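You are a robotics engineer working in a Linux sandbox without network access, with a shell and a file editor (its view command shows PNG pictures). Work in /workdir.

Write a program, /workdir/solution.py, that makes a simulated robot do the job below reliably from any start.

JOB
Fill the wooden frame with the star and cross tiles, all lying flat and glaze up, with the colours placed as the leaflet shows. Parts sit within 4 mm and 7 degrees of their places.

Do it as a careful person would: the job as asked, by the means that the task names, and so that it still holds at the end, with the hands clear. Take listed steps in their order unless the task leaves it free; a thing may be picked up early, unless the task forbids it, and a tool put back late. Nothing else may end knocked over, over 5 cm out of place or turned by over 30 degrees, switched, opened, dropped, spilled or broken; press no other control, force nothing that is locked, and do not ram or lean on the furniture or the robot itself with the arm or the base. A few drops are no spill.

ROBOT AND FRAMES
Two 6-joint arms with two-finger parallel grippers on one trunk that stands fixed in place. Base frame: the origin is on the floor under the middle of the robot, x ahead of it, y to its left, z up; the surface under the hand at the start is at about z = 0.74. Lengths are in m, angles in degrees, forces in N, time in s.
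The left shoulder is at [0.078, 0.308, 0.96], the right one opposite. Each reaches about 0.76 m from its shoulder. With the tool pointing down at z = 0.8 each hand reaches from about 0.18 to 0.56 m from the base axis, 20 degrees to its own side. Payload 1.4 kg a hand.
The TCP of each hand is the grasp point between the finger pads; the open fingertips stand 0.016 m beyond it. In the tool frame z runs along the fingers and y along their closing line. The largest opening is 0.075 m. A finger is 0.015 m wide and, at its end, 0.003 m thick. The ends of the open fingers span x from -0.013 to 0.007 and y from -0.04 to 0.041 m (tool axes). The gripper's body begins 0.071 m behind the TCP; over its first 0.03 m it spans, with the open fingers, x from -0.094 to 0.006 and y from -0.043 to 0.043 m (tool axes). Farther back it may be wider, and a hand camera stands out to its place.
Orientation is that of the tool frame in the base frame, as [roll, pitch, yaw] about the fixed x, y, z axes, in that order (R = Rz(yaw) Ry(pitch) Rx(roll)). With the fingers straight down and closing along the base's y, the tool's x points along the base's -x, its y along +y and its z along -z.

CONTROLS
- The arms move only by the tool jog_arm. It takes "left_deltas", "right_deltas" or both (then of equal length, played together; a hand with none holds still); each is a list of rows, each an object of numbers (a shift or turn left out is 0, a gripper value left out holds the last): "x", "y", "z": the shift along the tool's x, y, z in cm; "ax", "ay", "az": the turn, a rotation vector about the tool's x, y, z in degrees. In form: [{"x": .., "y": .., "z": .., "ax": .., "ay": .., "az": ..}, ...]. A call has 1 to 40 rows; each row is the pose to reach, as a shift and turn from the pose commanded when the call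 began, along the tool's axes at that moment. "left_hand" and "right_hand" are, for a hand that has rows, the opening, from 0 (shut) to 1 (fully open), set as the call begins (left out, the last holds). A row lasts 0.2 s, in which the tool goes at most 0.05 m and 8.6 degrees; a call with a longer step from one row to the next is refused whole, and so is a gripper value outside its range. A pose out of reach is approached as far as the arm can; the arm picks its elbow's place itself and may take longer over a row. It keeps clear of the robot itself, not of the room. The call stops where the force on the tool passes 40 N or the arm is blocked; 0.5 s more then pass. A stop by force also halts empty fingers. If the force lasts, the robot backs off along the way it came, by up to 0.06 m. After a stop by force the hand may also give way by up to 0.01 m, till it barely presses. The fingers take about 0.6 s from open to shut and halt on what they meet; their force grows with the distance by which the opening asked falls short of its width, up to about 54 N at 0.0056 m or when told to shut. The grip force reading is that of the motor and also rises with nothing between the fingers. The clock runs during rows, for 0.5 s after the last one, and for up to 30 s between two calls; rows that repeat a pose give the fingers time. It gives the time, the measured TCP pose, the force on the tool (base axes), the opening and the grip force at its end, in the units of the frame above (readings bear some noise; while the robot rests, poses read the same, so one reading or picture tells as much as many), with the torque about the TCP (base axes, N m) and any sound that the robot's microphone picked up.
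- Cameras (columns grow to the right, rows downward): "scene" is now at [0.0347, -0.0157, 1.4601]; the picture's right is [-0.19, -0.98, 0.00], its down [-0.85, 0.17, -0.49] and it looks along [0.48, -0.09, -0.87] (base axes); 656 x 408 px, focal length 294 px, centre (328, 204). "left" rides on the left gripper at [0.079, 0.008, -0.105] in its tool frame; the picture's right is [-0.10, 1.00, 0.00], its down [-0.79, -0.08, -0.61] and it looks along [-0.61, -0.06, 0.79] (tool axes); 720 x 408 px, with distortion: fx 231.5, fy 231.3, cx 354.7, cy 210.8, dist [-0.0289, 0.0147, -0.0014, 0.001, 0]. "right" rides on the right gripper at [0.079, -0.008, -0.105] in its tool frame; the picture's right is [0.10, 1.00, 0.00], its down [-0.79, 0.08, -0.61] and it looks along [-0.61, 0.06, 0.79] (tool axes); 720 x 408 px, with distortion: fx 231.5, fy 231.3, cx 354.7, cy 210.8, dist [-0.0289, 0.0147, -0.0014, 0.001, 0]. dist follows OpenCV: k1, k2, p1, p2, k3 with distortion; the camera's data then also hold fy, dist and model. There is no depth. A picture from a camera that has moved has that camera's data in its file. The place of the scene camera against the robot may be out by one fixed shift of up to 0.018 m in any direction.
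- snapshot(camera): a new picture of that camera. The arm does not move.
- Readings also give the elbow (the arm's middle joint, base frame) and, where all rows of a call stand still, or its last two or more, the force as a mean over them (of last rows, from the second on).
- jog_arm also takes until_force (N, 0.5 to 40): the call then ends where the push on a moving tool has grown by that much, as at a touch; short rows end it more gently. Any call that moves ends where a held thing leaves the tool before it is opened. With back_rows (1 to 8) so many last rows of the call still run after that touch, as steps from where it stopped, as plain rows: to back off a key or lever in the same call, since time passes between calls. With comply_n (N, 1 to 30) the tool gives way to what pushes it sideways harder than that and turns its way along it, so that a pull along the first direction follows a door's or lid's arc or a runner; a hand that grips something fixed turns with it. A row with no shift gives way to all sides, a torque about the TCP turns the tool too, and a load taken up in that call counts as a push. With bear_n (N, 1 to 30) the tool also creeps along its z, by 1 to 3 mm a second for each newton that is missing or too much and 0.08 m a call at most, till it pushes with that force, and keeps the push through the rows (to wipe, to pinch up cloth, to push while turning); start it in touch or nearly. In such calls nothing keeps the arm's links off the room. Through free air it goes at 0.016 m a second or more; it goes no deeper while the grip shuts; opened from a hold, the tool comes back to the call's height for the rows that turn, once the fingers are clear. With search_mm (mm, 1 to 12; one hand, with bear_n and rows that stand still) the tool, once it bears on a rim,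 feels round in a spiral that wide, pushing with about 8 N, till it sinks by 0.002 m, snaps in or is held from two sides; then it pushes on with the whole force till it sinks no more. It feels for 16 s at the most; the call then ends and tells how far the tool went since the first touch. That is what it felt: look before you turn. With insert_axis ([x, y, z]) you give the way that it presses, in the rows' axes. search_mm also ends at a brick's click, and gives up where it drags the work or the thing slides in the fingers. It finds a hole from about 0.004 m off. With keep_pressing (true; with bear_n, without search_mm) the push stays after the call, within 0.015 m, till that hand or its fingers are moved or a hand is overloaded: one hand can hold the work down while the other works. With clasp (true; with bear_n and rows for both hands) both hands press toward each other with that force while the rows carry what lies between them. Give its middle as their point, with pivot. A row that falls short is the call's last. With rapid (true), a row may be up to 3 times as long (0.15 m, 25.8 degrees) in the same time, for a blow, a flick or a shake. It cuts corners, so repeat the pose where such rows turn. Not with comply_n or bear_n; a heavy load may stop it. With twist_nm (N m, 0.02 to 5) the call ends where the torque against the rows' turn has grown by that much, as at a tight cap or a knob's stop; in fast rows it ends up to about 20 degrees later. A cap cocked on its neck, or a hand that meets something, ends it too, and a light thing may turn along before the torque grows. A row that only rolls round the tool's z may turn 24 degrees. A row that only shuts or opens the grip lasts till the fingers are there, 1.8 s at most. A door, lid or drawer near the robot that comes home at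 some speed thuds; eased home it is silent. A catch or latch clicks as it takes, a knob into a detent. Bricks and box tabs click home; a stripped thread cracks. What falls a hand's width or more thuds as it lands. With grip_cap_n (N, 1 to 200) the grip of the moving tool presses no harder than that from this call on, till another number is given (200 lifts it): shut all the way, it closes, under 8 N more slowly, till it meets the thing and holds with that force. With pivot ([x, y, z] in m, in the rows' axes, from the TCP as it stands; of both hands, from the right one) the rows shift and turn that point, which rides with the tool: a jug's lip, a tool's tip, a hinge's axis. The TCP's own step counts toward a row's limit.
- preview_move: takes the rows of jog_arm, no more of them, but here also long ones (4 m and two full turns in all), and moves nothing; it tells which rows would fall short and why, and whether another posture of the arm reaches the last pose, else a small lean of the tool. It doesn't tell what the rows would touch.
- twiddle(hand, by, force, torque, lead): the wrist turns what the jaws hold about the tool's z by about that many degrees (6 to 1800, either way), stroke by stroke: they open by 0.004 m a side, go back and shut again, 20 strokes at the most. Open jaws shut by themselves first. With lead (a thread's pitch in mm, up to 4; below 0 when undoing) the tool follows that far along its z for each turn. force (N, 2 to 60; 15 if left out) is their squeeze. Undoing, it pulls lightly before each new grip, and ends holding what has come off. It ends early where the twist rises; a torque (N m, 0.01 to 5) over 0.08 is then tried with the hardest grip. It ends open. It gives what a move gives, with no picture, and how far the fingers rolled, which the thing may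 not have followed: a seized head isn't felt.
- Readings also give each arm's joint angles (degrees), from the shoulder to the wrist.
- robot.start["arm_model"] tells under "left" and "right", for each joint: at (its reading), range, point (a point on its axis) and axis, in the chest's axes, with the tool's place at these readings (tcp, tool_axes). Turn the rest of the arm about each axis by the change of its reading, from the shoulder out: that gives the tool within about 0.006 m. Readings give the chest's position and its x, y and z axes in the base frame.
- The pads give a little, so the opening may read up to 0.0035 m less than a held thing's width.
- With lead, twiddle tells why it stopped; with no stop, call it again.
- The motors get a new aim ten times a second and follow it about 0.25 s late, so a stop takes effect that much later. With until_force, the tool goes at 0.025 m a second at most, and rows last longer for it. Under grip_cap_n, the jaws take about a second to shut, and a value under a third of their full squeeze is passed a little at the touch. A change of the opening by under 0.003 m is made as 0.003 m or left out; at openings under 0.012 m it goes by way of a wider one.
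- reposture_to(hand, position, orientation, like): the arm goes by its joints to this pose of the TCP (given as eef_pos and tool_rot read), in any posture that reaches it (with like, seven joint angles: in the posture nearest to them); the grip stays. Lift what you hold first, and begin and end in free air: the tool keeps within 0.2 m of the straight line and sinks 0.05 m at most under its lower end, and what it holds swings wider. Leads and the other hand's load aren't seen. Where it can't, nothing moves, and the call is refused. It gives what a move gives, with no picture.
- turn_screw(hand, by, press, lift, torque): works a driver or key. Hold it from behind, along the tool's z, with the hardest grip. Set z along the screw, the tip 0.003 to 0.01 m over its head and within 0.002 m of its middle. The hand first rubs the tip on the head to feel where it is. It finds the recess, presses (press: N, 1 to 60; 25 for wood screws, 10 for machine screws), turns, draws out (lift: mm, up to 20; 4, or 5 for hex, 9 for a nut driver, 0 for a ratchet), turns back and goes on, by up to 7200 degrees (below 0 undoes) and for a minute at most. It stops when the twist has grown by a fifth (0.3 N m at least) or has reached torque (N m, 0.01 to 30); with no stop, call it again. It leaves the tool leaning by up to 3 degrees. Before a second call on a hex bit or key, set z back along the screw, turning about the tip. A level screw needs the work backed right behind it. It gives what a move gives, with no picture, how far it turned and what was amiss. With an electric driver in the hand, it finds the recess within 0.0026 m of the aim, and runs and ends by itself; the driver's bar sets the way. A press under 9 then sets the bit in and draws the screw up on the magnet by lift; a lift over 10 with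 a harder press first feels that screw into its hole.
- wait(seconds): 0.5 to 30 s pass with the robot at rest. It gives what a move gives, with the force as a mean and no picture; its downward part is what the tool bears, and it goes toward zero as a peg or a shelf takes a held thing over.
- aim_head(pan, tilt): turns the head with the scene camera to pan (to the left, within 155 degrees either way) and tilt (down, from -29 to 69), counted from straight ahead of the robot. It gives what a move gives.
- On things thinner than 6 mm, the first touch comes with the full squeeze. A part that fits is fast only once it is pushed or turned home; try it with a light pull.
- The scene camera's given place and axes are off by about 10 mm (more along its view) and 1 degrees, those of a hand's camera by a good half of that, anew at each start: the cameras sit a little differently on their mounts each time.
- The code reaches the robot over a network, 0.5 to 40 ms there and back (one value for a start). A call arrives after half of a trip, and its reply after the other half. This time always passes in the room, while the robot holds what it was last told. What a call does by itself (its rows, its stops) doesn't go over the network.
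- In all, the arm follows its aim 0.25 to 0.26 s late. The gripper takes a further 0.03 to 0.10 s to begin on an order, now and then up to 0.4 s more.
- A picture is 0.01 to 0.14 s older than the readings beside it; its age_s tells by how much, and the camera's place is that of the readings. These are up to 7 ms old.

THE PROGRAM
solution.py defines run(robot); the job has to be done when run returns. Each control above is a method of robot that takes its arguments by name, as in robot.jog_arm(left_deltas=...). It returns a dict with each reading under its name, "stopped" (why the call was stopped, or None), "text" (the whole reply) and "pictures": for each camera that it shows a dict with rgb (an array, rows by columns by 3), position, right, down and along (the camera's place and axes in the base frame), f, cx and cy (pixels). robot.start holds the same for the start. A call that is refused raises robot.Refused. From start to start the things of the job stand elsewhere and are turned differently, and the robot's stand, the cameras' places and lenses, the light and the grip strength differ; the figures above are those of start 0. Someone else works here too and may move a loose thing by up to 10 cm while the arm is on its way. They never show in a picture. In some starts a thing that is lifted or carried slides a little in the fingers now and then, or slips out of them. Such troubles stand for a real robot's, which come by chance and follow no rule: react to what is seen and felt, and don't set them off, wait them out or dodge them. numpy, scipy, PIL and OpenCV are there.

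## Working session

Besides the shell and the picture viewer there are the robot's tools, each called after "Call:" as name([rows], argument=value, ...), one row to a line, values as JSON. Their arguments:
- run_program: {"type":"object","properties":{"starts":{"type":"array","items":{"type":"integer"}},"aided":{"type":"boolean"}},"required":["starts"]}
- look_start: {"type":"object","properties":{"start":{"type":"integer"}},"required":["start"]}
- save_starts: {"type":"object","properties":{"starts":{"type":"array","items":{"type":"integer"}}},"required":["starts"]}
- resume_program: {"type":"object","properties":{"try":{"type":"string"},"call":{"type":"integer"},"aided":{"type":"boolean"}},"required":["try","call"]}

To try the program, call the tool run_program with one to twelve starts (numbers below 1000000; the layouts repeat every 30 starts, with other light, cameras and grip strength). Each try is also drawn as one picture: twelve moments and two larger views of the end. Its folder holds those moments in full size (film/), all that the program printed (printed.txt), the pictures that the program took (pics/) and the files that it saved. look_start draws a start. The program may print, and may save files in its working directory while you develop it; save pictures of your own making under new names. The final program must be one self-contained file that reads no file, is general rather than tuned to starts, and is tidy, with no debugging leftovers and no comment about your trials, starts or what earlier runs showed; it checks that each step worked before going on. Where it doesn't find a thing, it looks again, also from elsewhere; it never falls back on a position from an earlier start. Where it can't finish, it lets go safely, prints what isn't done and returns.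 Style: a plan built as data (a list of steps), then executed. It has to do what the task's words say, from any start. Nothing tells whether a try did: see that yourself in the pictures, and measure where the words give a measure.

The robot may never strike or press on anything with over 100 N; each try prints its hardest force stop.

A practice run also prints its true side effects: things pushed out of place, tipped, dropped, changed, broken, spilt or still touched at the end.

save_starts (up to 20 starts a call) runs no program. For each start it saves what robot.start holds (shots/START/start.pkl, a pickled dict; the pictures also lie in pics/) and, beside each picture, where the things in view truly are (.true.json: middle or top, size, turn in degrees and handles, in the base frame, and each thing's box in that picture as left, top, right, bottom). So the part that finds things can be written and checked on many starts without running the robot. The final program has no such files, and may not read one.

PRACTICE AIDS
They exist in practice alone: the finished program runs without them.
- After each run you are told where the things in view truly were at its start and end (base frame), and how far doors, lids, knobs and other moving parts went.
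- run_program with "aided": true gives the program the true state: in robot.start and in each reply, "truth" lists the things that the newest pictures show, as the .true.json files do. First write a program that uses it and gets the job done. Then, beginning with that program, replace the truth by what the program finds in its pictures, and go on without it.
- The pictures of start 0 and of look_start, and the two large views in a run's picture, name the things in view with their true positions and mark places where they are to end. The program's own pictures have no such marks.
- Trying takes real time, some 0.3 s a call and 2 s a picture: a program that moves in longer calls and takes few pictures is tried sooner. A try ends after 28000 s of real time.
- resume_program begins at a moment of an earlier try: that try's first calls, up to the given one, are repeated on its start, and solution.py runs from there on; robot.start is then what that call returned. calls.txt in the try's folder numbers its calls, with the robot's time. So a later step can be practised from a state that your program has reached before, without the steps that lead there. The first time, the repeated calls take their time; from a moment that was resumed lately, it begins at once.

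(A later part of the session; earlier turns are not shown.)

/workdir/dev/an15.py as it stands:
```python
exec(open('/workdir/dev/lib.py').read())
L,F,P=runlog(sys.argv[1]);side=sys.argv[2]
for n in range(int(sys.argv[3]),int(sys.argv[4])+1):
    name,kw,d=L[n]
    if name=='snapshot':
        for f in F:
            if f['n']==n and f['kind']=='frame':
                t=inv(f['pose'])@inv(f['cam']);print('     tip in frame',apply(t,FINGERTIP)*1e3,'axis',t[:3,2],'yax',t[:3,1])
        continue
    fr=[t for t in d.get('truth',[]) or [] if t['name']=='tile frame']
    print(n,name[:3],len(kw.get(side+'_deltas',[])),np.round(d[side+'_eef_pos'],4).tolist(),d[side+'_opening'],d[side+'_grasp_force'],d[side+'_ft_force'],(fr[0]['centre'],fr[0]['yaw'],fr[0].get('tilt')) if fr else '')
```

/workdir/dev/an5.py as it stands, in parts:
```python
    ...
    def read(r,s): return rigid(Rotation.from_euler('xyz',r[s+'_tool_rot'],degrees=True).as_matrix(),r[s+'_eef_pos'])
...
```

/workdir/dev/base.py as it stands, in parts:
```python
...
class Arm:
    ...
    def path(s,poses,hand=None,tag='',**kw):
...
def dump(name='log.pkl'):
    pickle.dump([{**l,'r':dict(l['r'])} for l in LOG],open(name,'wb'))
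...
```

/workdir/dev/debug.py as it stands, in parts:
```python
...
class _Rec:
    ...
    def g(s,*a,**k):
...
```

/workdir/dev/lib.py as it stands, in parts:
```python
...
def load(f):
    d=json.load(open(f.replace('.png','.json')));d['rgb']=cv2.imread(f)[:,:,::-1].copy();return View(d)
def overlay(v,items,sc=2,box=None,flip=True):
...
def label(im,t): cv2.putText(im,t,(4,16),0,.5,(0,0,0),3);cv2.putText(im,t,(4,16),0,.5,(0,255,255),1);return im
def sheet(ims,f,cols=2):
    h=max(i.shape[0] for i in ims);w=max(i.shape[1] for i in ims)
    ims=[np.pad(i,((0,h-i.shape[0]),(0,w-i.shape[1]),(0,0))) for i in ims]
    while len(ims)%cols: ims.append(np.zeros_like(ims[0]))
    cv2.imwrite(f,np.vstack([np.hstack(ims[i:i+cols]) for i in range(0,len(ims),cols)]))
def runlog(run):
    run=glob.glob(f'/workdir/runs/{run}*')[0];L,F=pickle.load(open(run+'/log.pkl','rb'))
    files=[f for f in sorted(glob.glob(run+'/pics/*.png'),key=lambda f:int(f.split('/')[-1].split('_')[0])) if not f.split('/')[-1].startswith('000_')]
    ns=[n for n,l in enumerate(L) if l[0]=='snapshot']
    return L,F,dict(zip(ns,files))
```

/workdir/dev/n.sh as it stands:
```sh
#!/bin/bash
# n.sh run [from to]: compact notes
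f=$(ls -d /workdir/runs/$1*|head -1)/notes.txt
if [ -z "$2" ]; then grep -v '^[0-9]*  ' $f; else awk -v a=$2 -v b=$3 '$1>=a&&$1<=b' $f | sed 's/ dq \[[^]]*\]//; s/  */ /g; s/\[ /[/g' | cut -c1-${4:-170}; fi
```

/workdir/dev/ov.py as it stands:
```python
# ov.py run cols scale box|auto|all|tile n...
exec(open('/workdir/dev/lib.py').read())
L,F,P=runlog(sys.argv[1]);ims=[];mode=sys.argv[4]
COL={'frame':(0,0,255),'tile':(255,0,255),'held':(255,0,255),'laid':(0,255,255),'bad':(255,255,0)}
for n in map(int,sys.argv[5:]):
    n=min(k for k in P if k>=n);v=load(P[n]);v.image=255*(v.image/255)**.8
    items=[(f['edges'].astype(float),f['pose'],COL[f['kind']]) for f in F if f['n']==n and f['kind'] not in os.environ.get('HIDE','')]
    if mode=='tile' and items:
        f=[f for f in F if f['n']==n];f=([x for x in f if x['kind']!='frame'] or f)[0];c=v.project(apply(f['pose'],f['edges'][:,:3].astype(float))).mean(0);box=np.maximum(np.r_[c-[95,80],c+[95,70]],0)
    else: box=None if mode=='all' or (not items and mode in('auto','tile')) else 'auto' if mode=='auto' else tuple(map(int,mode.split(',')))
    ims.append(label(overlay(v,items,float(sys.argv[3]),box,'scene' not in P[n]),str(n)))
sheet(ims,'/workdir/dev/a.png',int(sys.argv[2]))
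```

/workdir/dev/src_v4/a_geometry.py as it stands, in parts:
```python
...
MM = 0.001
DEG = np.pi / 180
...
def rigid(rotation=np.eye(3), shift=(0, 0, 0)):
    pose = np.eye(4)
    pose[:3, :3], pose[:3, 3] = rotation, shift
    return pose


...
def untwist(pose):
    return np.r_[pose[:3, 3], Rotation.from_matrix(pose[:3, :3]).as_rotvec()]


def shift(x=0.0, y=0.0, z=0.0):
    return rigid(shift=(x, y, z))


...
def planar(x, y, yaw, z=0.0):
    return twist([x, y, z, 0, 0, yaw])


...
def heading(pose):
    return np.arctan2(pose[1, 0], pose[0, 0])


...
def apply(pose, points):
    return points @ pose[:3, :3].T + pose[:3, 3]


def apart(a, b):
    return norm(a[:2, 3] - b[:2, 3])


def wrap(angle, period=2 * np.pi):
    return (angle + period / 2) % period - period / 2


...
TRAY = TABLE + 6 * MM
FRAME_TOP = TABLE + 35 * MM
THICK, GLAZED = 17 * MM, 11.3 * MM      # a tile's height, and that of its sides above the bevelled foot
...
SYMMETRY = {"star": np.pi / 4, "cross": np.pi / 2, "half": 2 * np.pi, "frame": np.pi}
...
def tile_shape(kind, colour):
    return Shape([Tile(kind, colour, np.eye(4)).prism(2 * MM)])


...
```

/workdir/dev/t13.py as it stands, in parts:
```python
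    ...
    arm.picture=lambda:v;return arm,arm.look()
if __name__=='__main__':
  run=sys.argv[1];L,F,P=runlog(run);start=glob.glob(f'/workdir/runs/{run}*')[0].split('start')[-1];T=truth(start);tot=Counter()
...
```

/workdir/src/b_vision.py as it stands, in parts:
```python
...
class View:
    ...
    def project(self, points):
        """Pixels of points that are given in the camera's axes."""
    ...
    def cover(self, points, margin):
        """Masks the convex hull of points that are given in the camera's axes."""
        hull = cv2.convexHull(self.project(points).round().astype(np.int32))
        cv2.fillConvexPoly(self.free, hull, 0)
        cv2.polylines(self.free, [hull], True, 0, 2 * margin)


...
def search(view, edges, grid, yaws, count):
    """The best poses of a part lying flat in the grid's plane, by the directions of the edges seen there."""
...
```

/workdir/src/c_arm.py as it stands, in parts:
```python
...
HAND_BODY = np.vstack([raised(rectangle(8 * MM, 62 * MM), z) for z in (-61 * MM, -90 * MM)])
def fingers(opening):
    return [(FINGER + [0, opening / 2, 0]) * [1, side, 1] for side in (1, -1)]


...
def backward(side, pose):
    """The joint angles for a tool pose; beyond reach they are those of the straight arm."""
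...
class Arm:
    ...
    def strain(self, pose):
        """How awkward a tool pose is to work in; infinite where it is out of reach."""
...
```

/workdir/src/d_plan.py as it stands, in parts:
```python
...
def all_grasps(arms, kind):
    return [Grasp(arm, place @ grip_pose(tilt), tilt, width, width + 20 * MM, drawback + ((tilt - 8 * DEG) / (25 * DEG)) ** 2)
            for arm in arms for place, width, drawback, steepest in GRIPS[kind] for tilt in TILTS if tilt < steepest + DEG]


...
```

```bash
cd /workdir; python3 dev/an15.py 024_start7 right 32 52 2>&1 | cut -c1-170; python3 dev/an15.py 024_start7 left 32 46 | grep -v "tip in"| cut -c1-170
```

```text
32 jog 4 [0.5067, -0.1695, 0.7764] 0.0177 60.4 [-2.4, -1.1, 3.0] ([0.58, -0.155, 0.757], -76.0, 0)
     tip in frame [-73.39  -2.03 -13.1 ] axis [-0.02 -0.   -1.  ] yax [-1.    0.    0.02]
34 jog 5 [0.4952, -0.1658, 0.7768] 0.0186 60.1 [8.8, -1.0, 2.0] ([0.574, -0.156, 0.757], -77.0, 0)
     tip in frame [-72.94  -1.18 -13.9 ] axis [ 0.15 -0.05 -0.99] yax [-0.99  0.01 -0.15]
36 jog 8 [0.4083, -0.1463, 0.7774] 0.0183 59.8 [10.6, -0.7, -0.3] ([0.492, -0.155, 0.757], -89.0, 0)
     tip in frame [-73.27  -1.12 -11.67] axis [ 0.11 -0.01 -0.99] yax [-0.99  0.01 -0.11]
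38 jog 7 [0.3208, -0.1184, 0.7744] 0.018 60.1 [11.8, -2.5, 2.1] ([0.405, -0.138, 0.758], -95.0, 0)
     tip in frame [-73.31  -1.27 -14.34] axis [ 0.02 -0.06 -1.  ] yax [-1.    0.01 -0.02]
40 jog 6 [0.2637, -0.0928, 0.7745] 0.018 60.1 [7.2, -3.1, -1.8] ([0.349, -0.117, 0.758], -97.0, 0)
     tip in frame [-73.6   -0.74 -15.63] axis [-0.01 -0.1  -0.99] yax [-1.   -0.    0.01]
42 jog 7 [0.2102, -0.0485, 0.7785] 0.0183 60.3 [3.2, -5.7, -4.2] ([0.295, -0.076, 0.758], -100.0, 0)
     tip in frame [-73.98  -1.33 -14.05] axis [-0.08 -0.12 -0.99] yax [-1.   -0.01  0.08]
44 jog 5 [0.2074, -0.0354, 0.78] 0.018 60.2 [-0.2, -7.3, -3.3] ([0.29, -0.063, 0.758], -99.0, 0)
     tip in frame [-74.02  -1.33 -13.16] axis [-0.11 -0.08 -0.99] yax [-0.99 -0.02  0.11]
46 jog 4 [0.2127, -0.0294, 0.7807] 0.0183 60.0 [-4.3, -7.9, -1.6] ([0.293, -0.055, 0.758], -99.0, 0)
47 jog 16 [0.2112, -0.0313, 0.7809] 0.018 59.6 [-0.5, -0.8, 0.1] ([0.294, -0.054, 0.757], -98.0, 0)
48 jog 4 [0.2123, -0.0296, 0.7804] 0.0248 0.0 [0.1, 1.0, -0.6] ([0.294, -0.054, 0.757], -98.0, 0)
49 jog 5 [0.2121, -0.0318, 0.7951] 0.0248 0.0 [-0.5, 0.8, -2.3] ([0.294, -0.054, 0.757], -98.0, 0)
50 jog 5 [0.2116, -0.0331, 0.8296] 0.0747 0.0 [-1.1, 0.2, -1.1] ([0.294, -0.054, 0.757], -98.0, 0)
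     tip in frame [-73.65  -1.29  37.83] axis [-0.12 -0.05 -0.99] yax [-0.99 -0.02  0.12]
52 jog 20 [0.2359, -0.4482, 0.9336] 0.0747 0.1 [-0.7, 1.3, -0.7] ([0.294, -0.054, 0.757], -98.0, 0)
32 jog 0 [0.2403, 0.4566, 0.9393] 0.075 0.1 [-1.5, -0.8, -0.8] ([0.58, -0.155, 0.757], -76.0, 0)
34 jog 0 [0.2403, 0.4567, 0.9393] 0.075 0.0 [-0.5, -0.7, -1.1] ([0.574, -0.156, 0.757], -77.0, 0)
36 jog 0 [0.2404, 0.4568, 0.9394] 0.075 0.0 [-0.9, -0.6, -1.0] ([0.492, -0.155, 0.757], -89.0, 0)
38 jog 0 [0.2406, 0.457, 0.9394] 0.075 0.1 [-1.3, -1.4, -0.8] ([0.405, -0.138, 0.758], -95.0, 0)
40 jog 0 [0.2406, 0.4571, 0.9395] 0.075 0.0 [-0.6, -1.4, -0.2] ([0.349, -0.117, 0.758], -97.0, 0)
42 jog 0 [0.2407, 0.4572, 0.9395] 0.075 0.0 [-1.0, -0.2, -0.4] ([0.295, -0.076, 0.758], -100.0, 0)
44 jog 0 [0.2408, 0.4573, 0.9396] 0.075 0.1 [-0.3, -1.7, -0.5] ([0.29, -0.063, 0.758], -99.0, 0)
46 jog 0 [0.2408, 0.4573, 0.9396] 0.075 0.1 [0.0, -1.0, 0.2] ([0.293, -0.055, 0.758], -99.0, 0)
```

```bash
cd /workdir; cat dev/state.py; cat dev/x5.py; dev/n.sh 024_start7 | cut -c1-260 | sed 's/  */ /g' | awk '$1>290 && $1<342'; dev/n.sh 024_start7 339 345 400| grep spot
```

```text
# state.py run call -> prints python that restores the job at that call
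exec(open('/workdir/dev/lib.py').read())
L,F,P=runlog(sys.argv[1]);n=int(sys.argv[2])
fr=[f for f in F if f['kind']=='frame' and f['n']<=n][-1];h=[f for f in F if f['kind']=='held' and f['n']<=n][-1]
print('STATE=',dict(side=fr['side'],cam=fr['cam'].tolist(),tool=fr['tool'].tolist(),frame=(fr['tool']@fr['cam']@fr['pose']).tolist(),held=(h['cam']@h['pose']).tolist(),tile=h['tile'],laid=[(k,c,p.tolist()) for k,c,p in fr['laid']]))

def restore(robot):
    job=Job.__new__(Job);job.robot=robot;arm=Arm.__new__(Arm);sync=Arm.synchronise;Arm.synchronise=lambda s:None;arm=Arm(robot,STATE['side']);Arm.synchronise=sync
    arm.camera=np.array(STATE['cam']);arm.error=backward(arm.side,np.array(STATE['tool']))-arm.joints;arm.doubt=np.eye(6)*(.4*DEG)**2;arm.frame=level(np.array(STATE['frame']),FRAME_TOP)
    arm.synchronise()
    job.arms={arm.side:arm};job.busy=arm;job.laid=[Tile(k,c,np.array(p)) for k,c,p in STATE['laid']];job.update_shape();job.held=Tile(*STATE['tile'],np.array(STATE['held']));job.width=arm.opening;job.tiles=[];job.hints=[];job.setbacks=0
    _last['grasp']=Grasp(arm.side,inv(job.held.pose),0,0,0,0)
    return job,arm
def truth_off(slot):
    T=_last.get('truth') or []
    fr=[t for t in T if t['name']=='tile frame'];ys=[t for t in T if t['name']=='yellow star tile']
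    if not fr or not ys: return 'no truth'
    f=planar(*fr[0]['centre'][:2],wrap((fr[0]['yaw']+90)*DEG,np.pi),FRAME_TOP);y=min(ys,key=lambda t:norm(t['centre'][:2]-(f@slot)[:2,3]))
    return 'true %s yaw %s tilt %s'%(apply(inv(f@slot),np.array(y['centre'])+[0,0,.0085])*1e3,wrap(y['yaw']-fr[0]['yaw'],45),y['tilt'])
def stir(arm,reach,turns=3,per=10):
    order=backward(arm.side,arm.aim);order[3:]=arm.joints[3:]+arm.bias[3:];rows=[]
    for k in range(1,turns*per+1):
        r=(2.5*MM+(reach-2.5*MM)*k/(turns*per));a=2*np.pi*k/per
        rows.append(forward(arm.side,order+np.array([0,0,0,r/.25*np.cos(a),r/.18*np.sin(a),1.8*DEG*np.sin(1.7*a)])))
    arm.command(rows+[forward(arm.side,order)]*2)
def _run(robot):
    job,arm=restore(robot);slot=slot_pose(-1,-2,-90);tile=job.held;_last['slot']=slot
    def goal(place,h): return arm.frame@lifted(place,h)@inv(tile.pose)
    def offset(place):
        job.see_frame(arm,job.see_held(arm));off=inv(arm.frame@place)@arm.tool@tile.pose;return off[2,3],sideways(off,tile.kind)
    def nudge(place,h,slack,learn=True): arm.nudge(goal(place,h),apply(tile.pose,np.array([0,0,3*MM-THICK])),slack,learn=learn)
    def show(t): print(t,_N[0],six(untwist(inv(arm.frame@slot)@arm.tool@tile.pose)),truth_off(slot),flush=True)
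    offset(slot);show('start')
    for method,dx,dy in [('stir',.5,.5),('search',.5,.5),('stir',2,0),('search',2,0),('stir',-4,-1),('search',-4,-1),('stir',-1,2),('search',-1,2),('stir',-1,-4),('search',-1,-4)]:
        place=slot@shift(dx*MM,dy*MM)
        for k in range(6):
            h,m=offset(place)
            if m<1.0*MM and 18.5*MM<h<25*MM: break
            nudge(place if h>17.5*MM else inv(arm.frame)@arm.tool@tile.pose@shift(z=-h),21*MM,1.5*MM)
        print(method,dx,dy);show('  above')
        nudge(place,9*MM,MM,False);h,m=offset(place);show('  pressed')
        if h<14*MM: continue
        t=_last['clock']
        if method=='stir': stir(arm,9*MM)
        else:
            r=robot.jog_arm(**{arm.side+'_deltas':[{}]*3},bear_n=4,search_mm=6);arm.note(r);print('  ',r['stopped'],r['text'][:330].replace('\n',' | '))
        offset(place);show('  after %.1f s'%(_last['clock']-t))
        if method=='search': arm.synchronise()
294 MEASURE half (0 -96 0.0 90.0) [-1.3 -3.9 0.0 0.0 0.0 0.6] T[ 0.5 0.9 -0.5 0.0] sc 0.60 0.62
294 ROUTE 10.5
297 SURVEY (305 -69 775.0 -7.9)
297 DETOUR 8.8
297 PICK right cross teal (664 -443 758.1 72.8) tilt 30 w 18 op 38 cost 2.6 q [-14 64 56 28 89 4]
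307 SET DOWN (500 -240 757.0 120.0)
313 ROUTE 0.5
313 PICK right cross teal (500 -240 757.0 120.0) tilt 0 w 45 op 65 cost 0.3 q [ 5 54 73 50 88 19]
322 INSERT (0 32 0.0 180.0) aside [-0.8 -0.8] q [ 46 38 101 42 87 8]
334 SEAT lowest 6.6 snug [-1.1 0.0]
340 MEASURE cross (0 32 0.0 180.0) [ 0.1 0.7 0.0 0.0 0.0 -0.9] T[ 1.5 -0.0 -0.5 0.0] sc 0.51 0.62
340 ROUTE inf
```

```bash
cd /workdir; grep spot runs/024_start7/notes.txt | grep -o "^[0-9]*\|ct([^)]*)" | tr '\n' ' ' | cut -c1-900; echo; grep "frame" runs/024_start7/notes.txt | sed -n '1,2p;60,62p' | cut -c1-150; grep " tile" runs/024_start7/notes.txt | cut -c1-120 | sed -n '10,14p'
cat > dev/t30.py <<'E'
exec(open('/workdir/dev/lib.py').read())
class A(Arm):
    def __init__(s,side): s.side=side;s.base=np.eye(4);s.error=np.zeros(6)
arms=(A('left'),A('right'))
for st in range(30):
    T=json.load(open(glob.glob(f'/workdir/shots/{st}/pics/*scene.true.json')[0]))
    T=T if isinstance(T,list) else T.get('things',T)
    out=[]
    for t in T:
        if t['name']=='cross tile':
            c=t['centre'];res=[]
            for extra in (0,.01,.02,.03):
                pose=planar(c[0]+extra,c[1],t['yaw']*DEG,TRAY+THICK)
                best=min((g.cost+g.arm.strain(pose@g.pose),g.tilt/DEG,g.width*1e3) for g in all_grasps(arms,'cross'))
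                res.append('%.1f/%.0f/%.0f'%best)
            out.append('%s %s'%(c[:2],' '.join(res)))
    if any('inf' in o for o in out) or any(float(o[1:6].strip(', '))>.64 for o in out): print(st,' | '.join(out))
E
python3 dev/t30.py
```

```text
55 ct(686 114 757.9 14.4) 59 ct(671 -454 761.4 72.7) ct(686 114 757.9 14.4) 63 ct(692 120 759.3 13.7) ct(671 -454 761.4 72.7) 67 ct(678 -452 754.8 74.8) ct(692 120 759.3 13.7) 71 ct(683 111 761.2 14.3) ct(678 -452 754.8 74.8) 75 ct(683 111 761.2 14.3) ct(678 -452 754.8 74.8) 77 ct(683 111 761.2 14.3) ct(678 -452 754.8 74.8) 81 ct(683 111 761.2 14.3) ct(678 -452 754.8 74.8) 83 ct(683 111 761.2 14.3) ct(678 -452 754.8 74.8) 85 ct(683 111 761.2 14.3) ct(678 -452 754.8 74.8) 87 ct(683 111 761.2 14.3) ct(678 -452 754.8 74.8) 91 ct(683 111 761.2 14.3) ct(678 -452 754.8 74.8) 118 ct(683 111 761.2 14.3) ct(678 -452 754.8 74.8) 139 ct(664 -443 758.1 72.8) ct(683 111 761.2 14.3) 170 ct(664 -443 758.1 72.8) ct(683 111 761.2 14.3) 199 ct(664 -443 758.1 72.8) ct(683 111 761.2 14.3) 205 ct(682 146 759.3 17.0) ct(664 -443 758.1 72.8) ct(683 111 761.2 14.3) 207 ct(682 146 759.3 17.0) ct(664 -443 758.1 7

13  frame (595 -168 775.0 10.8) b(2 -2) sc 0.62 seen 0.88 dq [ 2.8  1.1 -1.9 -0.0  3.4 -1.0] 
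21  frame (595 -168 775.0 10.9) b(8 1) sc 0.64 seen 0.93 dq [-0.8  2.3 -3.7  4.2  1.8  0.5] 
290  frame (310 -44 775.0 -9.7) b(13 10) sc 0.68 seen 0.77 dq [-0.5  1.9 -2.5  3.4  1.9 -1.1] OFF [-1.2 -0.8  8.0 -0.4 -0.0 -0.4] miss 1.7 T[-1.3 -0.4
294  frame (310 -44 775.0 -9.6) b(13 10) sc 0.63 seen 0.95 dq [-0.5  2.2 -2.2  2.6  2.1 -1.0] 
324  frame (305 -69 775.0 -11.1) b(17 -17) sc 0.70 seen 0.73 dq [-0.6  1.0 -1.2  2.5  1.9  0.3] OFF [-1.4 30.1 37.3  1.7 -2.3  2.6] miss 32.0 T[-0.7 3
149  tile (575 -377 756.5 -103.2) sc 0.75 seen 1.00 dq [-1.2  2.8 -3.8  3.1  1.3  0.7] OFF [ 0.2 -2.9 -2.7 -0.4  0.9  0.
151  tile (576 -376 756.6 -103.2) sc 0.76 seen 1.00 dq [-1.3  2.8 -3.8  3.0  1.3  0.7] OFF [ 0.8 -0.7 -0.1  0.3  0.6 -0.
172  tile (499 190 761.5 35.7) sc 0.70 seen 1.00 dq [ 2.9  1.2 -2.2  0.4  2.9 -2.6] OFF [-3.7 -0.8 10.3 -0.4  0.5 -0.2]
174  tile (499 190 762.0 35.3) sc 0.68 seen 1.00 dq [ 3.0  1.2 -2.0  0.0  3.3 -2.6] OFF [ 0.4 -1.1  9.8 -0.5 -0.6  0.2]
176  tile (499 190 762.4 35.2) sc 0.69 seen 1.00 dq [ 3.1  1.1 -1.9 -0.4  3.7 -2.6] OFF [ 1.1 -1.2 -0.4 -0.5 -0.5  0.2]
2 [0.642, 0.171] 3.0/35/18 3.2/35/18 3.5/40/18 3.7/40/18 | [0.604, -0.364] 1.9/20/18 2.0/20/18 2.1/25/18 2.2/25/18
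6 [0.643, 0.275] 2.5/30/18 2.6/30/18 2.8/30/18 3.0/35/18 | [0.637, -0.25] 2.2/25/18 2.4/30/18 2.5/30/18 2.7/30/18
7 [0.662, 0.129] 3.6/40/18 4.1/40/18 inf/0/18 inf/0/18 | [0.652, -0.426] 2.6/30/18 2.8/35/18 2.9/35/18 3.2/35/18
8 [0.644, 0.356] 2.4/25/18 2.5/30/18 2.6/30/18 2.9/35/18 | [0.609, -0.216] 2.0/20/18 2.2/25/18 2.2/25/18 2.5/30/18
24 [0.648, 0.238] 2.7/30/18 3.0/35/18 3.1/35/18 3.4/40/18 | [0.656, -0.3] 2.5/30/18 2.6/30/18 2.8/35/18 3.0/35/18
25 [0.641, 0.222] 2.5/30/18 2.6/30/18 2.9/35/18 3.0/35/18 | [0.665, -0.324] 2.6/30/18 2.8/35/18 2.9/35/18 3.3/35/18
```

```bash
cd /workdir; cat > dev/t31.py <<'E'
exec(open('/workdir/dev/lib.py').read())
np.set_printoptions(precision=1,suppress=True,linewidth=200,floatmode='fixed')
import re
for run in sorted(glob.glob('/workdir/runs/02[2-9]*')):
    L,F,P=runlog(run.split('/')[-1]);out={'left':[],'right':[]};T=None
    truth={}
    for n,(name,kw,d) in enumerate(L):
        if d.get('truth'):
            fr=[t for t in d['truth'] if t['name']=='tile frame']
            T=fr[0] if fr else T
        truth[n]=T
    for f in F:
        if f['kind']!='frame' or f['score']<.6: continue
        d=L[f['n']][2];T=truth[f['n']];side=f['side']
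        if T is None: continue
        frame=planar(*T['centre'][:2],wrap((T['yaw']+90)*DEG,np.pi),FRAME_TOP)
        tool=frame@inv(f['pose'])@inv(f['cam'])
        k=f['n']
        while side+'_eef_pos' not in L[k][2]: k-=1
        d=L[k][2]
        read=rigid(Rotation.from_euler('xyz',d[side+'_tool_rot'],degrees=True).as_matrix(),d[side+'_eef_pos'])
        q=backward(side,read);e=backward(side,tool)-q
        out[side].append(np.r_[e/DEG,(tool-read)[:3,3]*1e3,q/DEG,f['n']])
    for side,o in out.items():
        o=np.array(o)
        if len(o): print(run[-11:],side[0],len(o),'med',np.median(o[:,:6],0),'sd',(np.percentile(o[:,:6],84,0)-np.percentile(o[:,:6],16,0))/2,'tcp',np.median(o[:,6:9],0),'first',o[0,:9])
E
python3 dev/t31.py
```

```text
022_start23 l 20 med [ 0.8  0.6 -0.4  1.3  0.0  0.2] sd [0.2 0.1 0.3 0.3 0.2 0.1] tcp [ 0.3  7.9 -3.3] first [ 0.9  0.3 -0.2  1.1  0.3  0.5 -0.3  7.2 -1.3]
022_start23 r 22 med [ 0.3 -1.8  3.5 -3.8  0.5  0.8] sd [0.3 0.3 0.8 0.5 0.3 0.1] tcp [-0.4  1.0 -1.3] first [ 0.2 -1.7  3.1 -3.4  0.5  1.1  0.5  1.5 -0.5]
/022_start4 l 7 med [-1.5 -2.8  3.9 -4.9 -1.3 -0.4] sd [0.1 0.4 0.7 0.4 0.2 0.0] tcp [-1.7 -7.8  1.9] first [-1.4 -3.9  3.9 -3.3 -1.7 -0.3 -4.1 -3.0  6.8]
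/022_start4 r 2 med [-2.2  3.7 -5.1  6.8  0.0 -3.1] sd [0.2 0.1 0.1 0.1 0.1 0.2] tcp [  6.8 -20.7  -6.4] first [ -1.9   3.9  -5.3   6.7  -0.1  -2.8   2.8 -18.0  -4.9]
023_start17 l 47 med [-0.8 -2.4  5.4 -5.5  0.5 -1.9] sd [0.2 0.5 1.0 0.9 0.2 0.2] tcp [-8.1 -4.9 -3.6] first [-0.9 -2.4  3.2 -2.8  0.7 -1.3 -8.1 -4.8  2.3]
023_start17 r 78 med [ 0.1  2.7 -3.3  4.7  4.0 -1.6] sd [0.6 0.3 0.5 0.5 0.3 0.6] tcp [  4.4 -12.3  -2.8] first [ 1.1  2.7 -3.1  4.0  3.8  0.2 -2.2 -4.7 -2.1]
023_start24 l 42 med [ 1.0 -1.0  2.5 -1.3  1.3 -4.0] sd [0.5 0.3 0.9 0.9 0.4 0.2] tcp [-3.5  5.6 -3.9] first [ 1.4 -1.2  1.8 -0.6  1.9 -3.8 -2.7  4.6  0.3]
023_start24 r 51 med [-1.2 -0.5  1.1  0.2 -1.9  3.1] sd [0.2 0.4 0.8 0.8 0.2 0.2] tcp [-4.7 -6.6 -2.5] first [-1.0 -0.5  1.0  0.2 -2.1  3.5 -4.4 -1.4 -1.6]
/023_start4 l 61 med [-1.8 -3.1  4.8 -5.2 -1.7 -0.8] sd [0.2 0.2 0.9 1.1 0.3 0.3] tcp [-3.4 -6.5  1.4] first [-1.3 -3.9  3.9 -3.4 -1.6 -0.3 -3.8 -2.8  6.6]
/023_start4 r 58 med [-2.6  3.3 -4.2  6.6 -0.2 -3.9] sd [0.3 0.6 1.4 0.8 0.4 0.3] tcp [ 10.1 -24.3  -8.4] first [ -1.9   3.9  -5.4   6.8  -0.1  -2.8   2.6 -17.7  -4.4]
024_start10 l 59 med [-1.7 -1.6  2.8 -3.8 -3.1 -0.3] sd [0.3 0.5 0.9 0.7 0.2 0.4] tcp [-0.6 -4.6 -0.5] first [-1.5 -2.6  3.0 -2.9 -2.6  0.5 -1.8 -1.5  4.3]
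024_start10 r 61 med [-0.6 -0.2  1.0 -0.4  0.6  1.7] sd [0.2 0.2 0.4 0.3 0.3 0.2] tcp [ 1.2 -5.6 -1.8] first [-0.3 -0.7  1.3 -0.6  0.1  2.5 -1.9 -1.9 -0.8]
024_start13 l 32 med [ 0.2 -0.4  0.8 -1.1  0.7 -0.1] sd [0.3 0.4 0.6 0.4 0.2 0.2] tcp [-0.4  0.1 -1.4] first [ 0.6 -0.9  1.0 -0.6  1.2  0.1 -1.4  1.4  1.8]
024_start13 r 39 med [ 0.4 -2.7  4.6 -4.7 -1.0  2.4] sd [0.1 1.0 2.3 1.5 0.2 0.2] tcp [-5.9  3.9 -3.0] first [ 0.1 -3.4  5.1 -4.5 -1.1  2.0 -4.4  4.1  2.9]
024_start23 l 24 med [ 0.8  0.5 -0.3  1.3 -0.1 -0.1] sd [0.2 0.2 0.4 0.3 0.2 0.1] tcp [ 0.0  7.9 -2.2] first [ 1.0  0.5 -0.4  1.3  0.4  0.5 -0.0  7.1 -1.3]
024_start23 r 35 med [ 0.4 -1.7  3.2 -3.8  0.5  0.6] sd [0.3 0.4 0.8 0.8 0.5 0.2] tcp [-0.6  1.8 -1.5] first [ 0.2 -1.5  2.7 -3.1  0.4  1.0  0.8  1.7 -0.4]
024_start24 l 43 med [ 1.1 -1.1  3.0 -1.6  1.1 -4.4] sd [0.2 0.4 1.2 0.9 0.1 0.1] tcp [-2.7  6.2 -4.4] first [ 1.3 -1.3  1.9 -0.5  1.8 -4.0 -3.3  4.4  0.5]
024_start24 r 72 med [-1.2 -0.3  1.1  0.1 -1.8  2.7] sd [0.2 0.2 0.6 0.5 0.3 0.2] tcp [-4.0 -6.1 -2.4] first [-1.0 -0.4  0.7  0.6 -2.2  3.5 -4.5 -1.6 -1.4]
/024_start5 l 47 med [-1.2 -1.0  1.5 -1.8 -2.0 -0.5] sd [0.2 0.4 0.6 0.5 0.2 0.2] tcp [-1.4 -2.7 -0.4] first [-0.9 -1.5  1.7 -1.4 -1.8 -1.1 -1.6 -1.1  2.5]
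/024_start5 r 57 med [-0.3  0.1  0.7 -0.4  0.6  0.3] sd [0.3 0.4 0.5 0.4 0.3 0.3] tcp [ 1.1 -4.1 -2.5] first [-0.3 -0.5  0.6 -0.3 -0.1 -0.7 -0.3 -2.8  1.0]
/024_start7 l 24 med [ 1.0 -1.0  2.2 -0.8  1.0 -6.0] sd [0.2 0.4 0.9 0.5 0.2 0.2] tcp [-2.7  5.2 -3.2] first [ 0.8 -1.4  1.9  0.1  1.3 -5.9 -4.1  3.7  0.0]
/024_start7 r 43 med [-0.7  1.9 -2.4  3.4  2.0 -2.9] sd [0.4 0.3 0.4 0.4 0.3 0.5] tcp [  7.1 -10.9  -1.0] first [ 0.4  2.3 -3.7  4.1  1.4 -1.3 -2.2 -1.9 -0.4]
```

```bash
cd /workdir; cat > dev/t32.py <<'E'
exec(open('/workdir/dev/lib.py').read())
from scipy.optimize import least_squares
np.set_printoptions(precision=1,suppress=True,linewidth=200,floatmode='fixed')
def pairs(run):
    L,F,P=runlog(run);out={'left':[],'right':[]};T=None;truth={}
    for n,(name,kw,d) in enumerate(L):
        if d.get('truth'):
            fr=[t for t in d['truth'] if t['name']=='tile frame']
            T=fr[0] if fr else T
        truth[n]=T
    for f in F:
        if f['kind']!='frame' or f['score']<.6: continue
        d=L[f['n']][2];T=truth[f['n']];side=f['side']
        if T is None: continue
        frame=planar(*T['centre'][:2],wrap((T['yaw']+90)*DEG,np.pi),FRAME_TOP)
        tool=frame@inv(f['pose'])@inv(f['cam'])
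        k=f['n']
        while side+'_eef_pos' not in L[k][2]: k-=1
        d=L[k][2]
        read=rigid(Rotation.from_euler('xyz',d[side+'_tool_rot'],degrees=True).as_matrix(),d[side+'_eef_pos'])
        out[side].append((read,tool,f['n']))
    return out
if __name__=='__main__':
  for run in sorted(glob.glob('/workdir/runs/02[3-9]*')):
    for side,o in pairs(run.split('/')[-1]).items():
        tw=np.array([untwist(inv(r)@t) for r,t,n in o])/np.repeat([MM,DEG],3)
        print(run[-11:],side[0],'tool-frame med',np.median(tw,0),'sd',(np.percentile(tw,84,0)-np.percentile(tw,16,0))/2,'first',tw[0])
E
python3 dev/t32.py
```

```text
023_start17 l tool-frame med [ 2.2 -8.9  3.0  0.9 -2.4 -1.1] sd [3.5 1.2 2.2 0.7 0.3 0.2] first [ 5.2 -6.5 -4.9  2.1 -1.2 -1.0]
023_start17 r tool-frame med [  4.5 -11.0   1.3   4.1   3.3  -1.5] sd [8.7 3.4 2.9 2.4 2.5 0.4] first [ 2.9 -4.5  1.4  4.0  3.1 -1.2]
023_start24 l tool-frame med [ 7.7  1.3  2.5  1.0  0.4 -5.1] sd [2.9 4.2 2.0 0.3 0.9 0.4] first [ 2.8  4.3 -1.6  1.2  0.5 -5.1]
023_start24 r tool-frame med [ 7.1  3.7 -0.4 -1.6 -0.5  4.4] sd [3.0 4.3 2.0 0.4 1.2 0.3] first [ 4.8 -0.9 -0.4 -1.4  1.3  4.3]
/023_start4 l tool-frame med [-0.1 -7.0 -1.1 -1.4 -3.7  1.1] sd [2.5 2.3 1.6 0.7 0.5 0.3] first [ 1.8 -3.0 -7.3 -0.5 -3.7  0.7]
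/023_start4 r tool-frame med [ 22.1 -15.1   4.0  -2.1   5.3  -0.9] sd [8.4 6.7 1.8 2.3 0.4 0.5] first [  2.0 -17.9   4.2   2.4   4.9  -1.6]
024_start10 l tool-frame med [-1.7 -3.6  1.1 -2.6 -2.8  1.4] sd [1.9 2.4 1.6 0.9 1.5 0.2] first [ 0.4 -1.6 -4.6 -1.3 -3.2  1.7]
024_start10 r tool-frame med [ 5.4 -2.1  1.5  0.4  0.5  2.2] sd [2.2 1.0 0.9 0.2 0.3 0.2] first [ 2.3 -1.6  0.3  0.1 -0.1  2.9]
024_start13 l tool-frame med [ 1.2 -0.2  1.3  0.7 -0.4 -0.4] sd [1.1 1.3 1.2 0.5 0.3 0.2] first [ 1.0  1.3 -2.1  1.1 -0.2 -0.5]
024_start13 r tool-frame med [-1.2  6.3  2.9  0.4 -2.7  2.0] sd [2.1 1.1 0.6 1.1 0.3 0.2] first [ 2.9  4.8 -3.7 -2.1 -2.2  2.1]
024_start23 l tool-frame med [ 3.9  7.0  1.6 -0.6  1.5 -0.8] sd [0.7 1.1 1.5 0.3 0.1 0.2] first [ 1.6  6.9  1.0 -0.4  1.4 -0.3]
024_start23 r tool-frame med [-1.4  0.9  1.5  1.6 -1.5  0.1] sd [0.9 2.0 1.4 0.6 0.5 0.2] first [-1.6 -1.0  0.5  1.8 -0.7  0.6]
024_start24 l tool-frame med [ 6.4  3.2  3.3  0.8  0.6 -5.5] sd [0.7 0.9 1.5 0.2 0.2 0.2] first [ 3.2  4.0 -2.0  1.1  0.6 -5.2]
024_start24 r tool-frame med [ 6.8  2.8  1.8 -1.7  0.1  3.9] sd [3.0 3.5 1.4 0.5 1.1 0.2] first [ 4.9 -1.0 -0.6 -1.4  1.5  4.3]
/024_start5 l tool-frame med [-0.9 -2.7  0.3 -1.6 -1.7  0.6] sd [1.2 1.4 0.9 0.4 0.7 0.2] first [ 0.8 -1.3 -2.8 -1.0 -1.8 -0.4]
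/024_start5 r tool-frame med [ 3.3 -2.8  2.4  0.5  0.3  0.6] sd [1.8 1.2 1.2 0.3 0.4 0.4] first [ 0.4 -2.7 -1.1 -0.1 -0.2 -0.4]
/024_start7 l tool-frame med [ 5.9  2.3  1.8  0.5  0.9 -6.9] sd [0.5 1.2 1.3 0.2 0.1 0.1] first [ 4.2  2.8 -2.3  0.4  1.2 -6.5]
/024_start7 r tool-frame med [ 3.5 -9.9  0.3  2.2  2.3 -2.3] sd [6.7 3.1 1.3 1.7 1.5 0.4] first [ 2.2 -1.9 -0.1  1.4  2.6 -1.8]
```

```bash
cd /workdir; grep -h "MEASURE" runs/02[34]*/notes.txt | grep "T\[" | python3 -c "
import sys,re,numpy as np
rows={}
for l in sys.stdin:
    m=re.search(r'MEASURE (\w+) \(([^)]*)\) \[([^\]]*)\]\s+T\[([^\]]*)\] sc (.*)',l)
    if not m: print(l);continue
    a=np.array(m[3].split(),float);t=np.array(m[4].split(),float);sc=list(map(float,m[5].split()))
    if t[3]>3: continue
    if m[1]=='half': a[1]+=15.9*np.radians(a[5])
    rows.setdefault(m[1],[]).append(np.r_[a[:3]-t[:3],t[:2],sc[0],sc[-1]])
np.set_printoptions(precision=2,suppress=True,linewidth=200)
for k,r in rows.items():
    r=np.array(r);e=np.hypot(r[:,0],r[:,1]);print(k,len(r),'err pct',np.percentile(e,[50,80,90,97,100]),'true off',np.percentile(np.hypot(r[:,3],r[:,4]),[50,90,100]),'flat sc',np.percentile(r[:,5],[0,10,50,90]),'askew-flat',np.percentile(r[:,6]-r[:,5],[50,90,100]))
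"; rm -f dev/a.png; HIDE=bad python3 dev/ov.py 024_start7 2 4 tile 294 340
```

```text
half 48 err pct [1.26 2.64 4.62 5.4  5.66] true off [1.3  2.52 3.31] flat sc [0.44 0.53 0.68 0.83] askew-flat [0.01 0.16 0.29]
star 47 err pct [0.73 1.25 2.39 3.54 3.61] true off [0.78 2.   3.11] flat sc [0.42 0.51 0.82 0.89] askew-flat [0.   0.12 0.24]
cross 13 err pct [1.57 2.46 3.15 4.15 4.64] true off [1.41 2.62 3.12] flat sc [0.4  0.45 0.51 0.66] askew-flat [0.08 0.13 0.14]
```

View /workdir/dev/a.png

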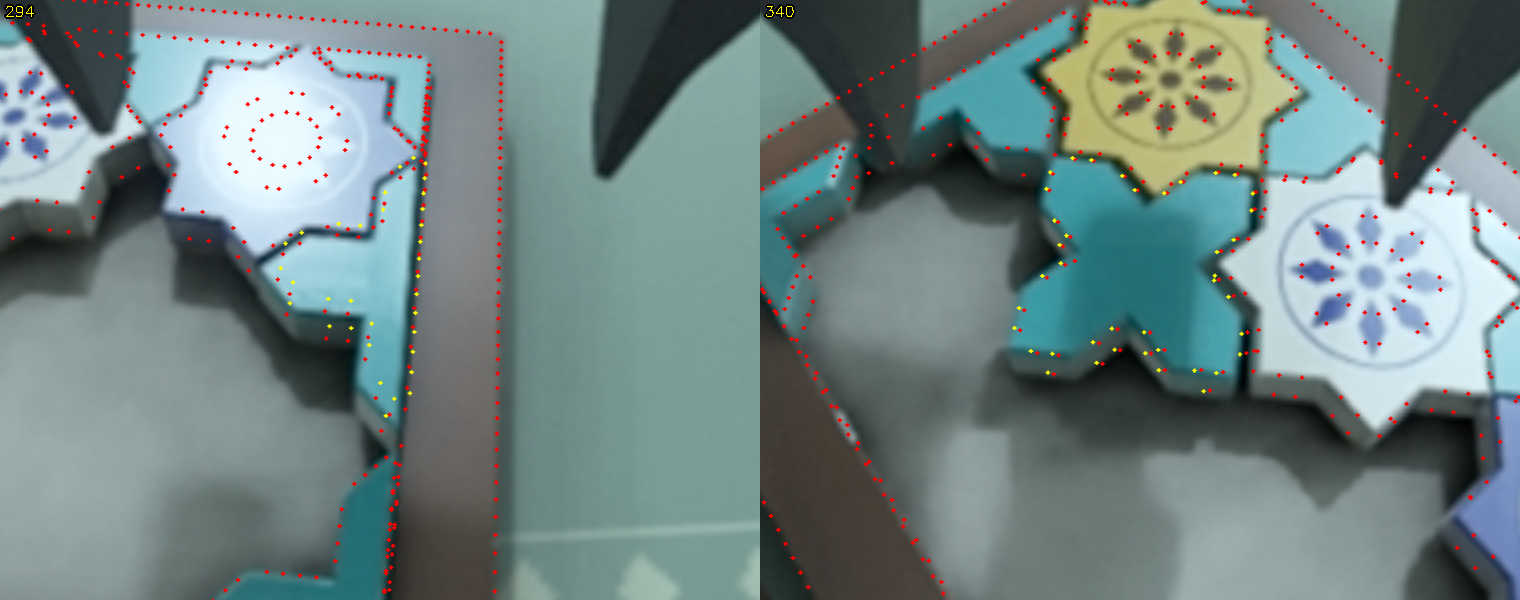

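```bash
cd /workdir; cat > dev/mk_laid.py <<'E'
# collects views of laid tiles with truth -> dev/laid.pkl
exec(open('/workdir/dev/lib.py').read())
out=[]
for run in sorted(glob.glob('/workdir/runs/*')):
    name=run.split('/')[-1]
    if int(name[:3])<22 or not os.path.exists(run+'/log.pkl'): continue
    L,F,P=runlog(name);T=None;truth={}
    for n,(nm,kw,d) in enumerate(L):
        if d.get('truth'): T=d['truth']
        truth[n]=T
    if T is None: continue
    for f in F:
        if f['kind']!='laid': continue
        fr=[g for g in F if g['kind']=='frame' and g['n']==f['n']]
        if not fr: continue
        fr=fr[-1];T=truth[f['n']];tf=[t for t in T if t['name']=='tile frame']
        kind,colour=f['tile'];nm={'half':'half cross tile','cross':'cross tile'}.get(kind,colour+' star tile');ys=[t for t in T if t['name']==nm]
        if not tf or not ys: continue
        k=int(np.argmin([apart(p,f['slot']) for _,_,p in fr['laid']]));p=fr['laid'][k][2]
        step=SYMMETRY[kind] if kind!='half' else np.pi/2
        slot=planar(round(p[0,3]/S)*S,round(p[1,3]/S)*S,round(heading(p)/step)*step)
        W=planar(*tf[0]['centre'][:2],wrap((tf[0]['yaw']+90)*DEG,np.pi),FRAME_TOP)@slot@shift(15.9*MM*(kind=='half'))
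        y=min(ys,key=lambda t:norm(t['centre']-W[:3,3]));t=np.r_[apply(inv(W),np.array(y['centre'])+[0,0,.0085])*1e3,y['tilt']]
        out.append(dict(run=name,n=f['n'],file=P[f['n']],frame=fr['pose'],laid=fr['laid'],k=k,slot=slot,true=t,cam=fr['cam'],op=fr['op'],kind=kind,colour=colour))
pickle.dump(out,open('/workdir/dev/laid.pkl','wb'));print(len(out),Counter((o['kind'],o['true'][3]>3) for o in out))
E
python3 dev/mk_laid.py
cat > dev/t33.py <<'E'
exec(open('/workdir/dev/lib.py').read())
D=pickle.load(open('/workdir/dev/laid.pkl','rb'))
def view_of(o):
    v=load(o['file'])
    for finger in fingers(o['op']):
        for part in (finger[:2],finger[1:]): v.cover(apply(inv(o['cam']),part.reshape(-1,3)),2)
    v.cover(apply(inv(o['cam']),HAND_BODY),4);return v
if __name__=='__main__':
    ims=[]
    for o in [o for o in D if o['kind']!='star'][int(sys.argv[1])::int(sys.argv[2])][:24]:
        v=view_of(o);v.image=255*(v.image/255)**.8;pose=o['frame']@o['slot']@shift(*o['true'][:2]*MM)
        e=tile_shape(o['kind'],'teal').top[::2];c=v.project(apply(pose,e[:,:3])).mean(0)
        ims.append(label(overlay(v,[(e,pose,(0,0,255))],2.2,np.maximum(np.r_[c-[65,55],c+[65,55]],0)),'%s %d'%(o['run'][2:],o['n'])))
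    sheet(ims,'/workdir/dev/a.png',6)
E
rm -f dev/a.png; python3 dev/t33.py 0 5
```

```text
196 Counter({('half', np.False_): 86, ('star', np.False_): 80, ('cross', np.False_): 23, ('half', np.True_): 7})
```

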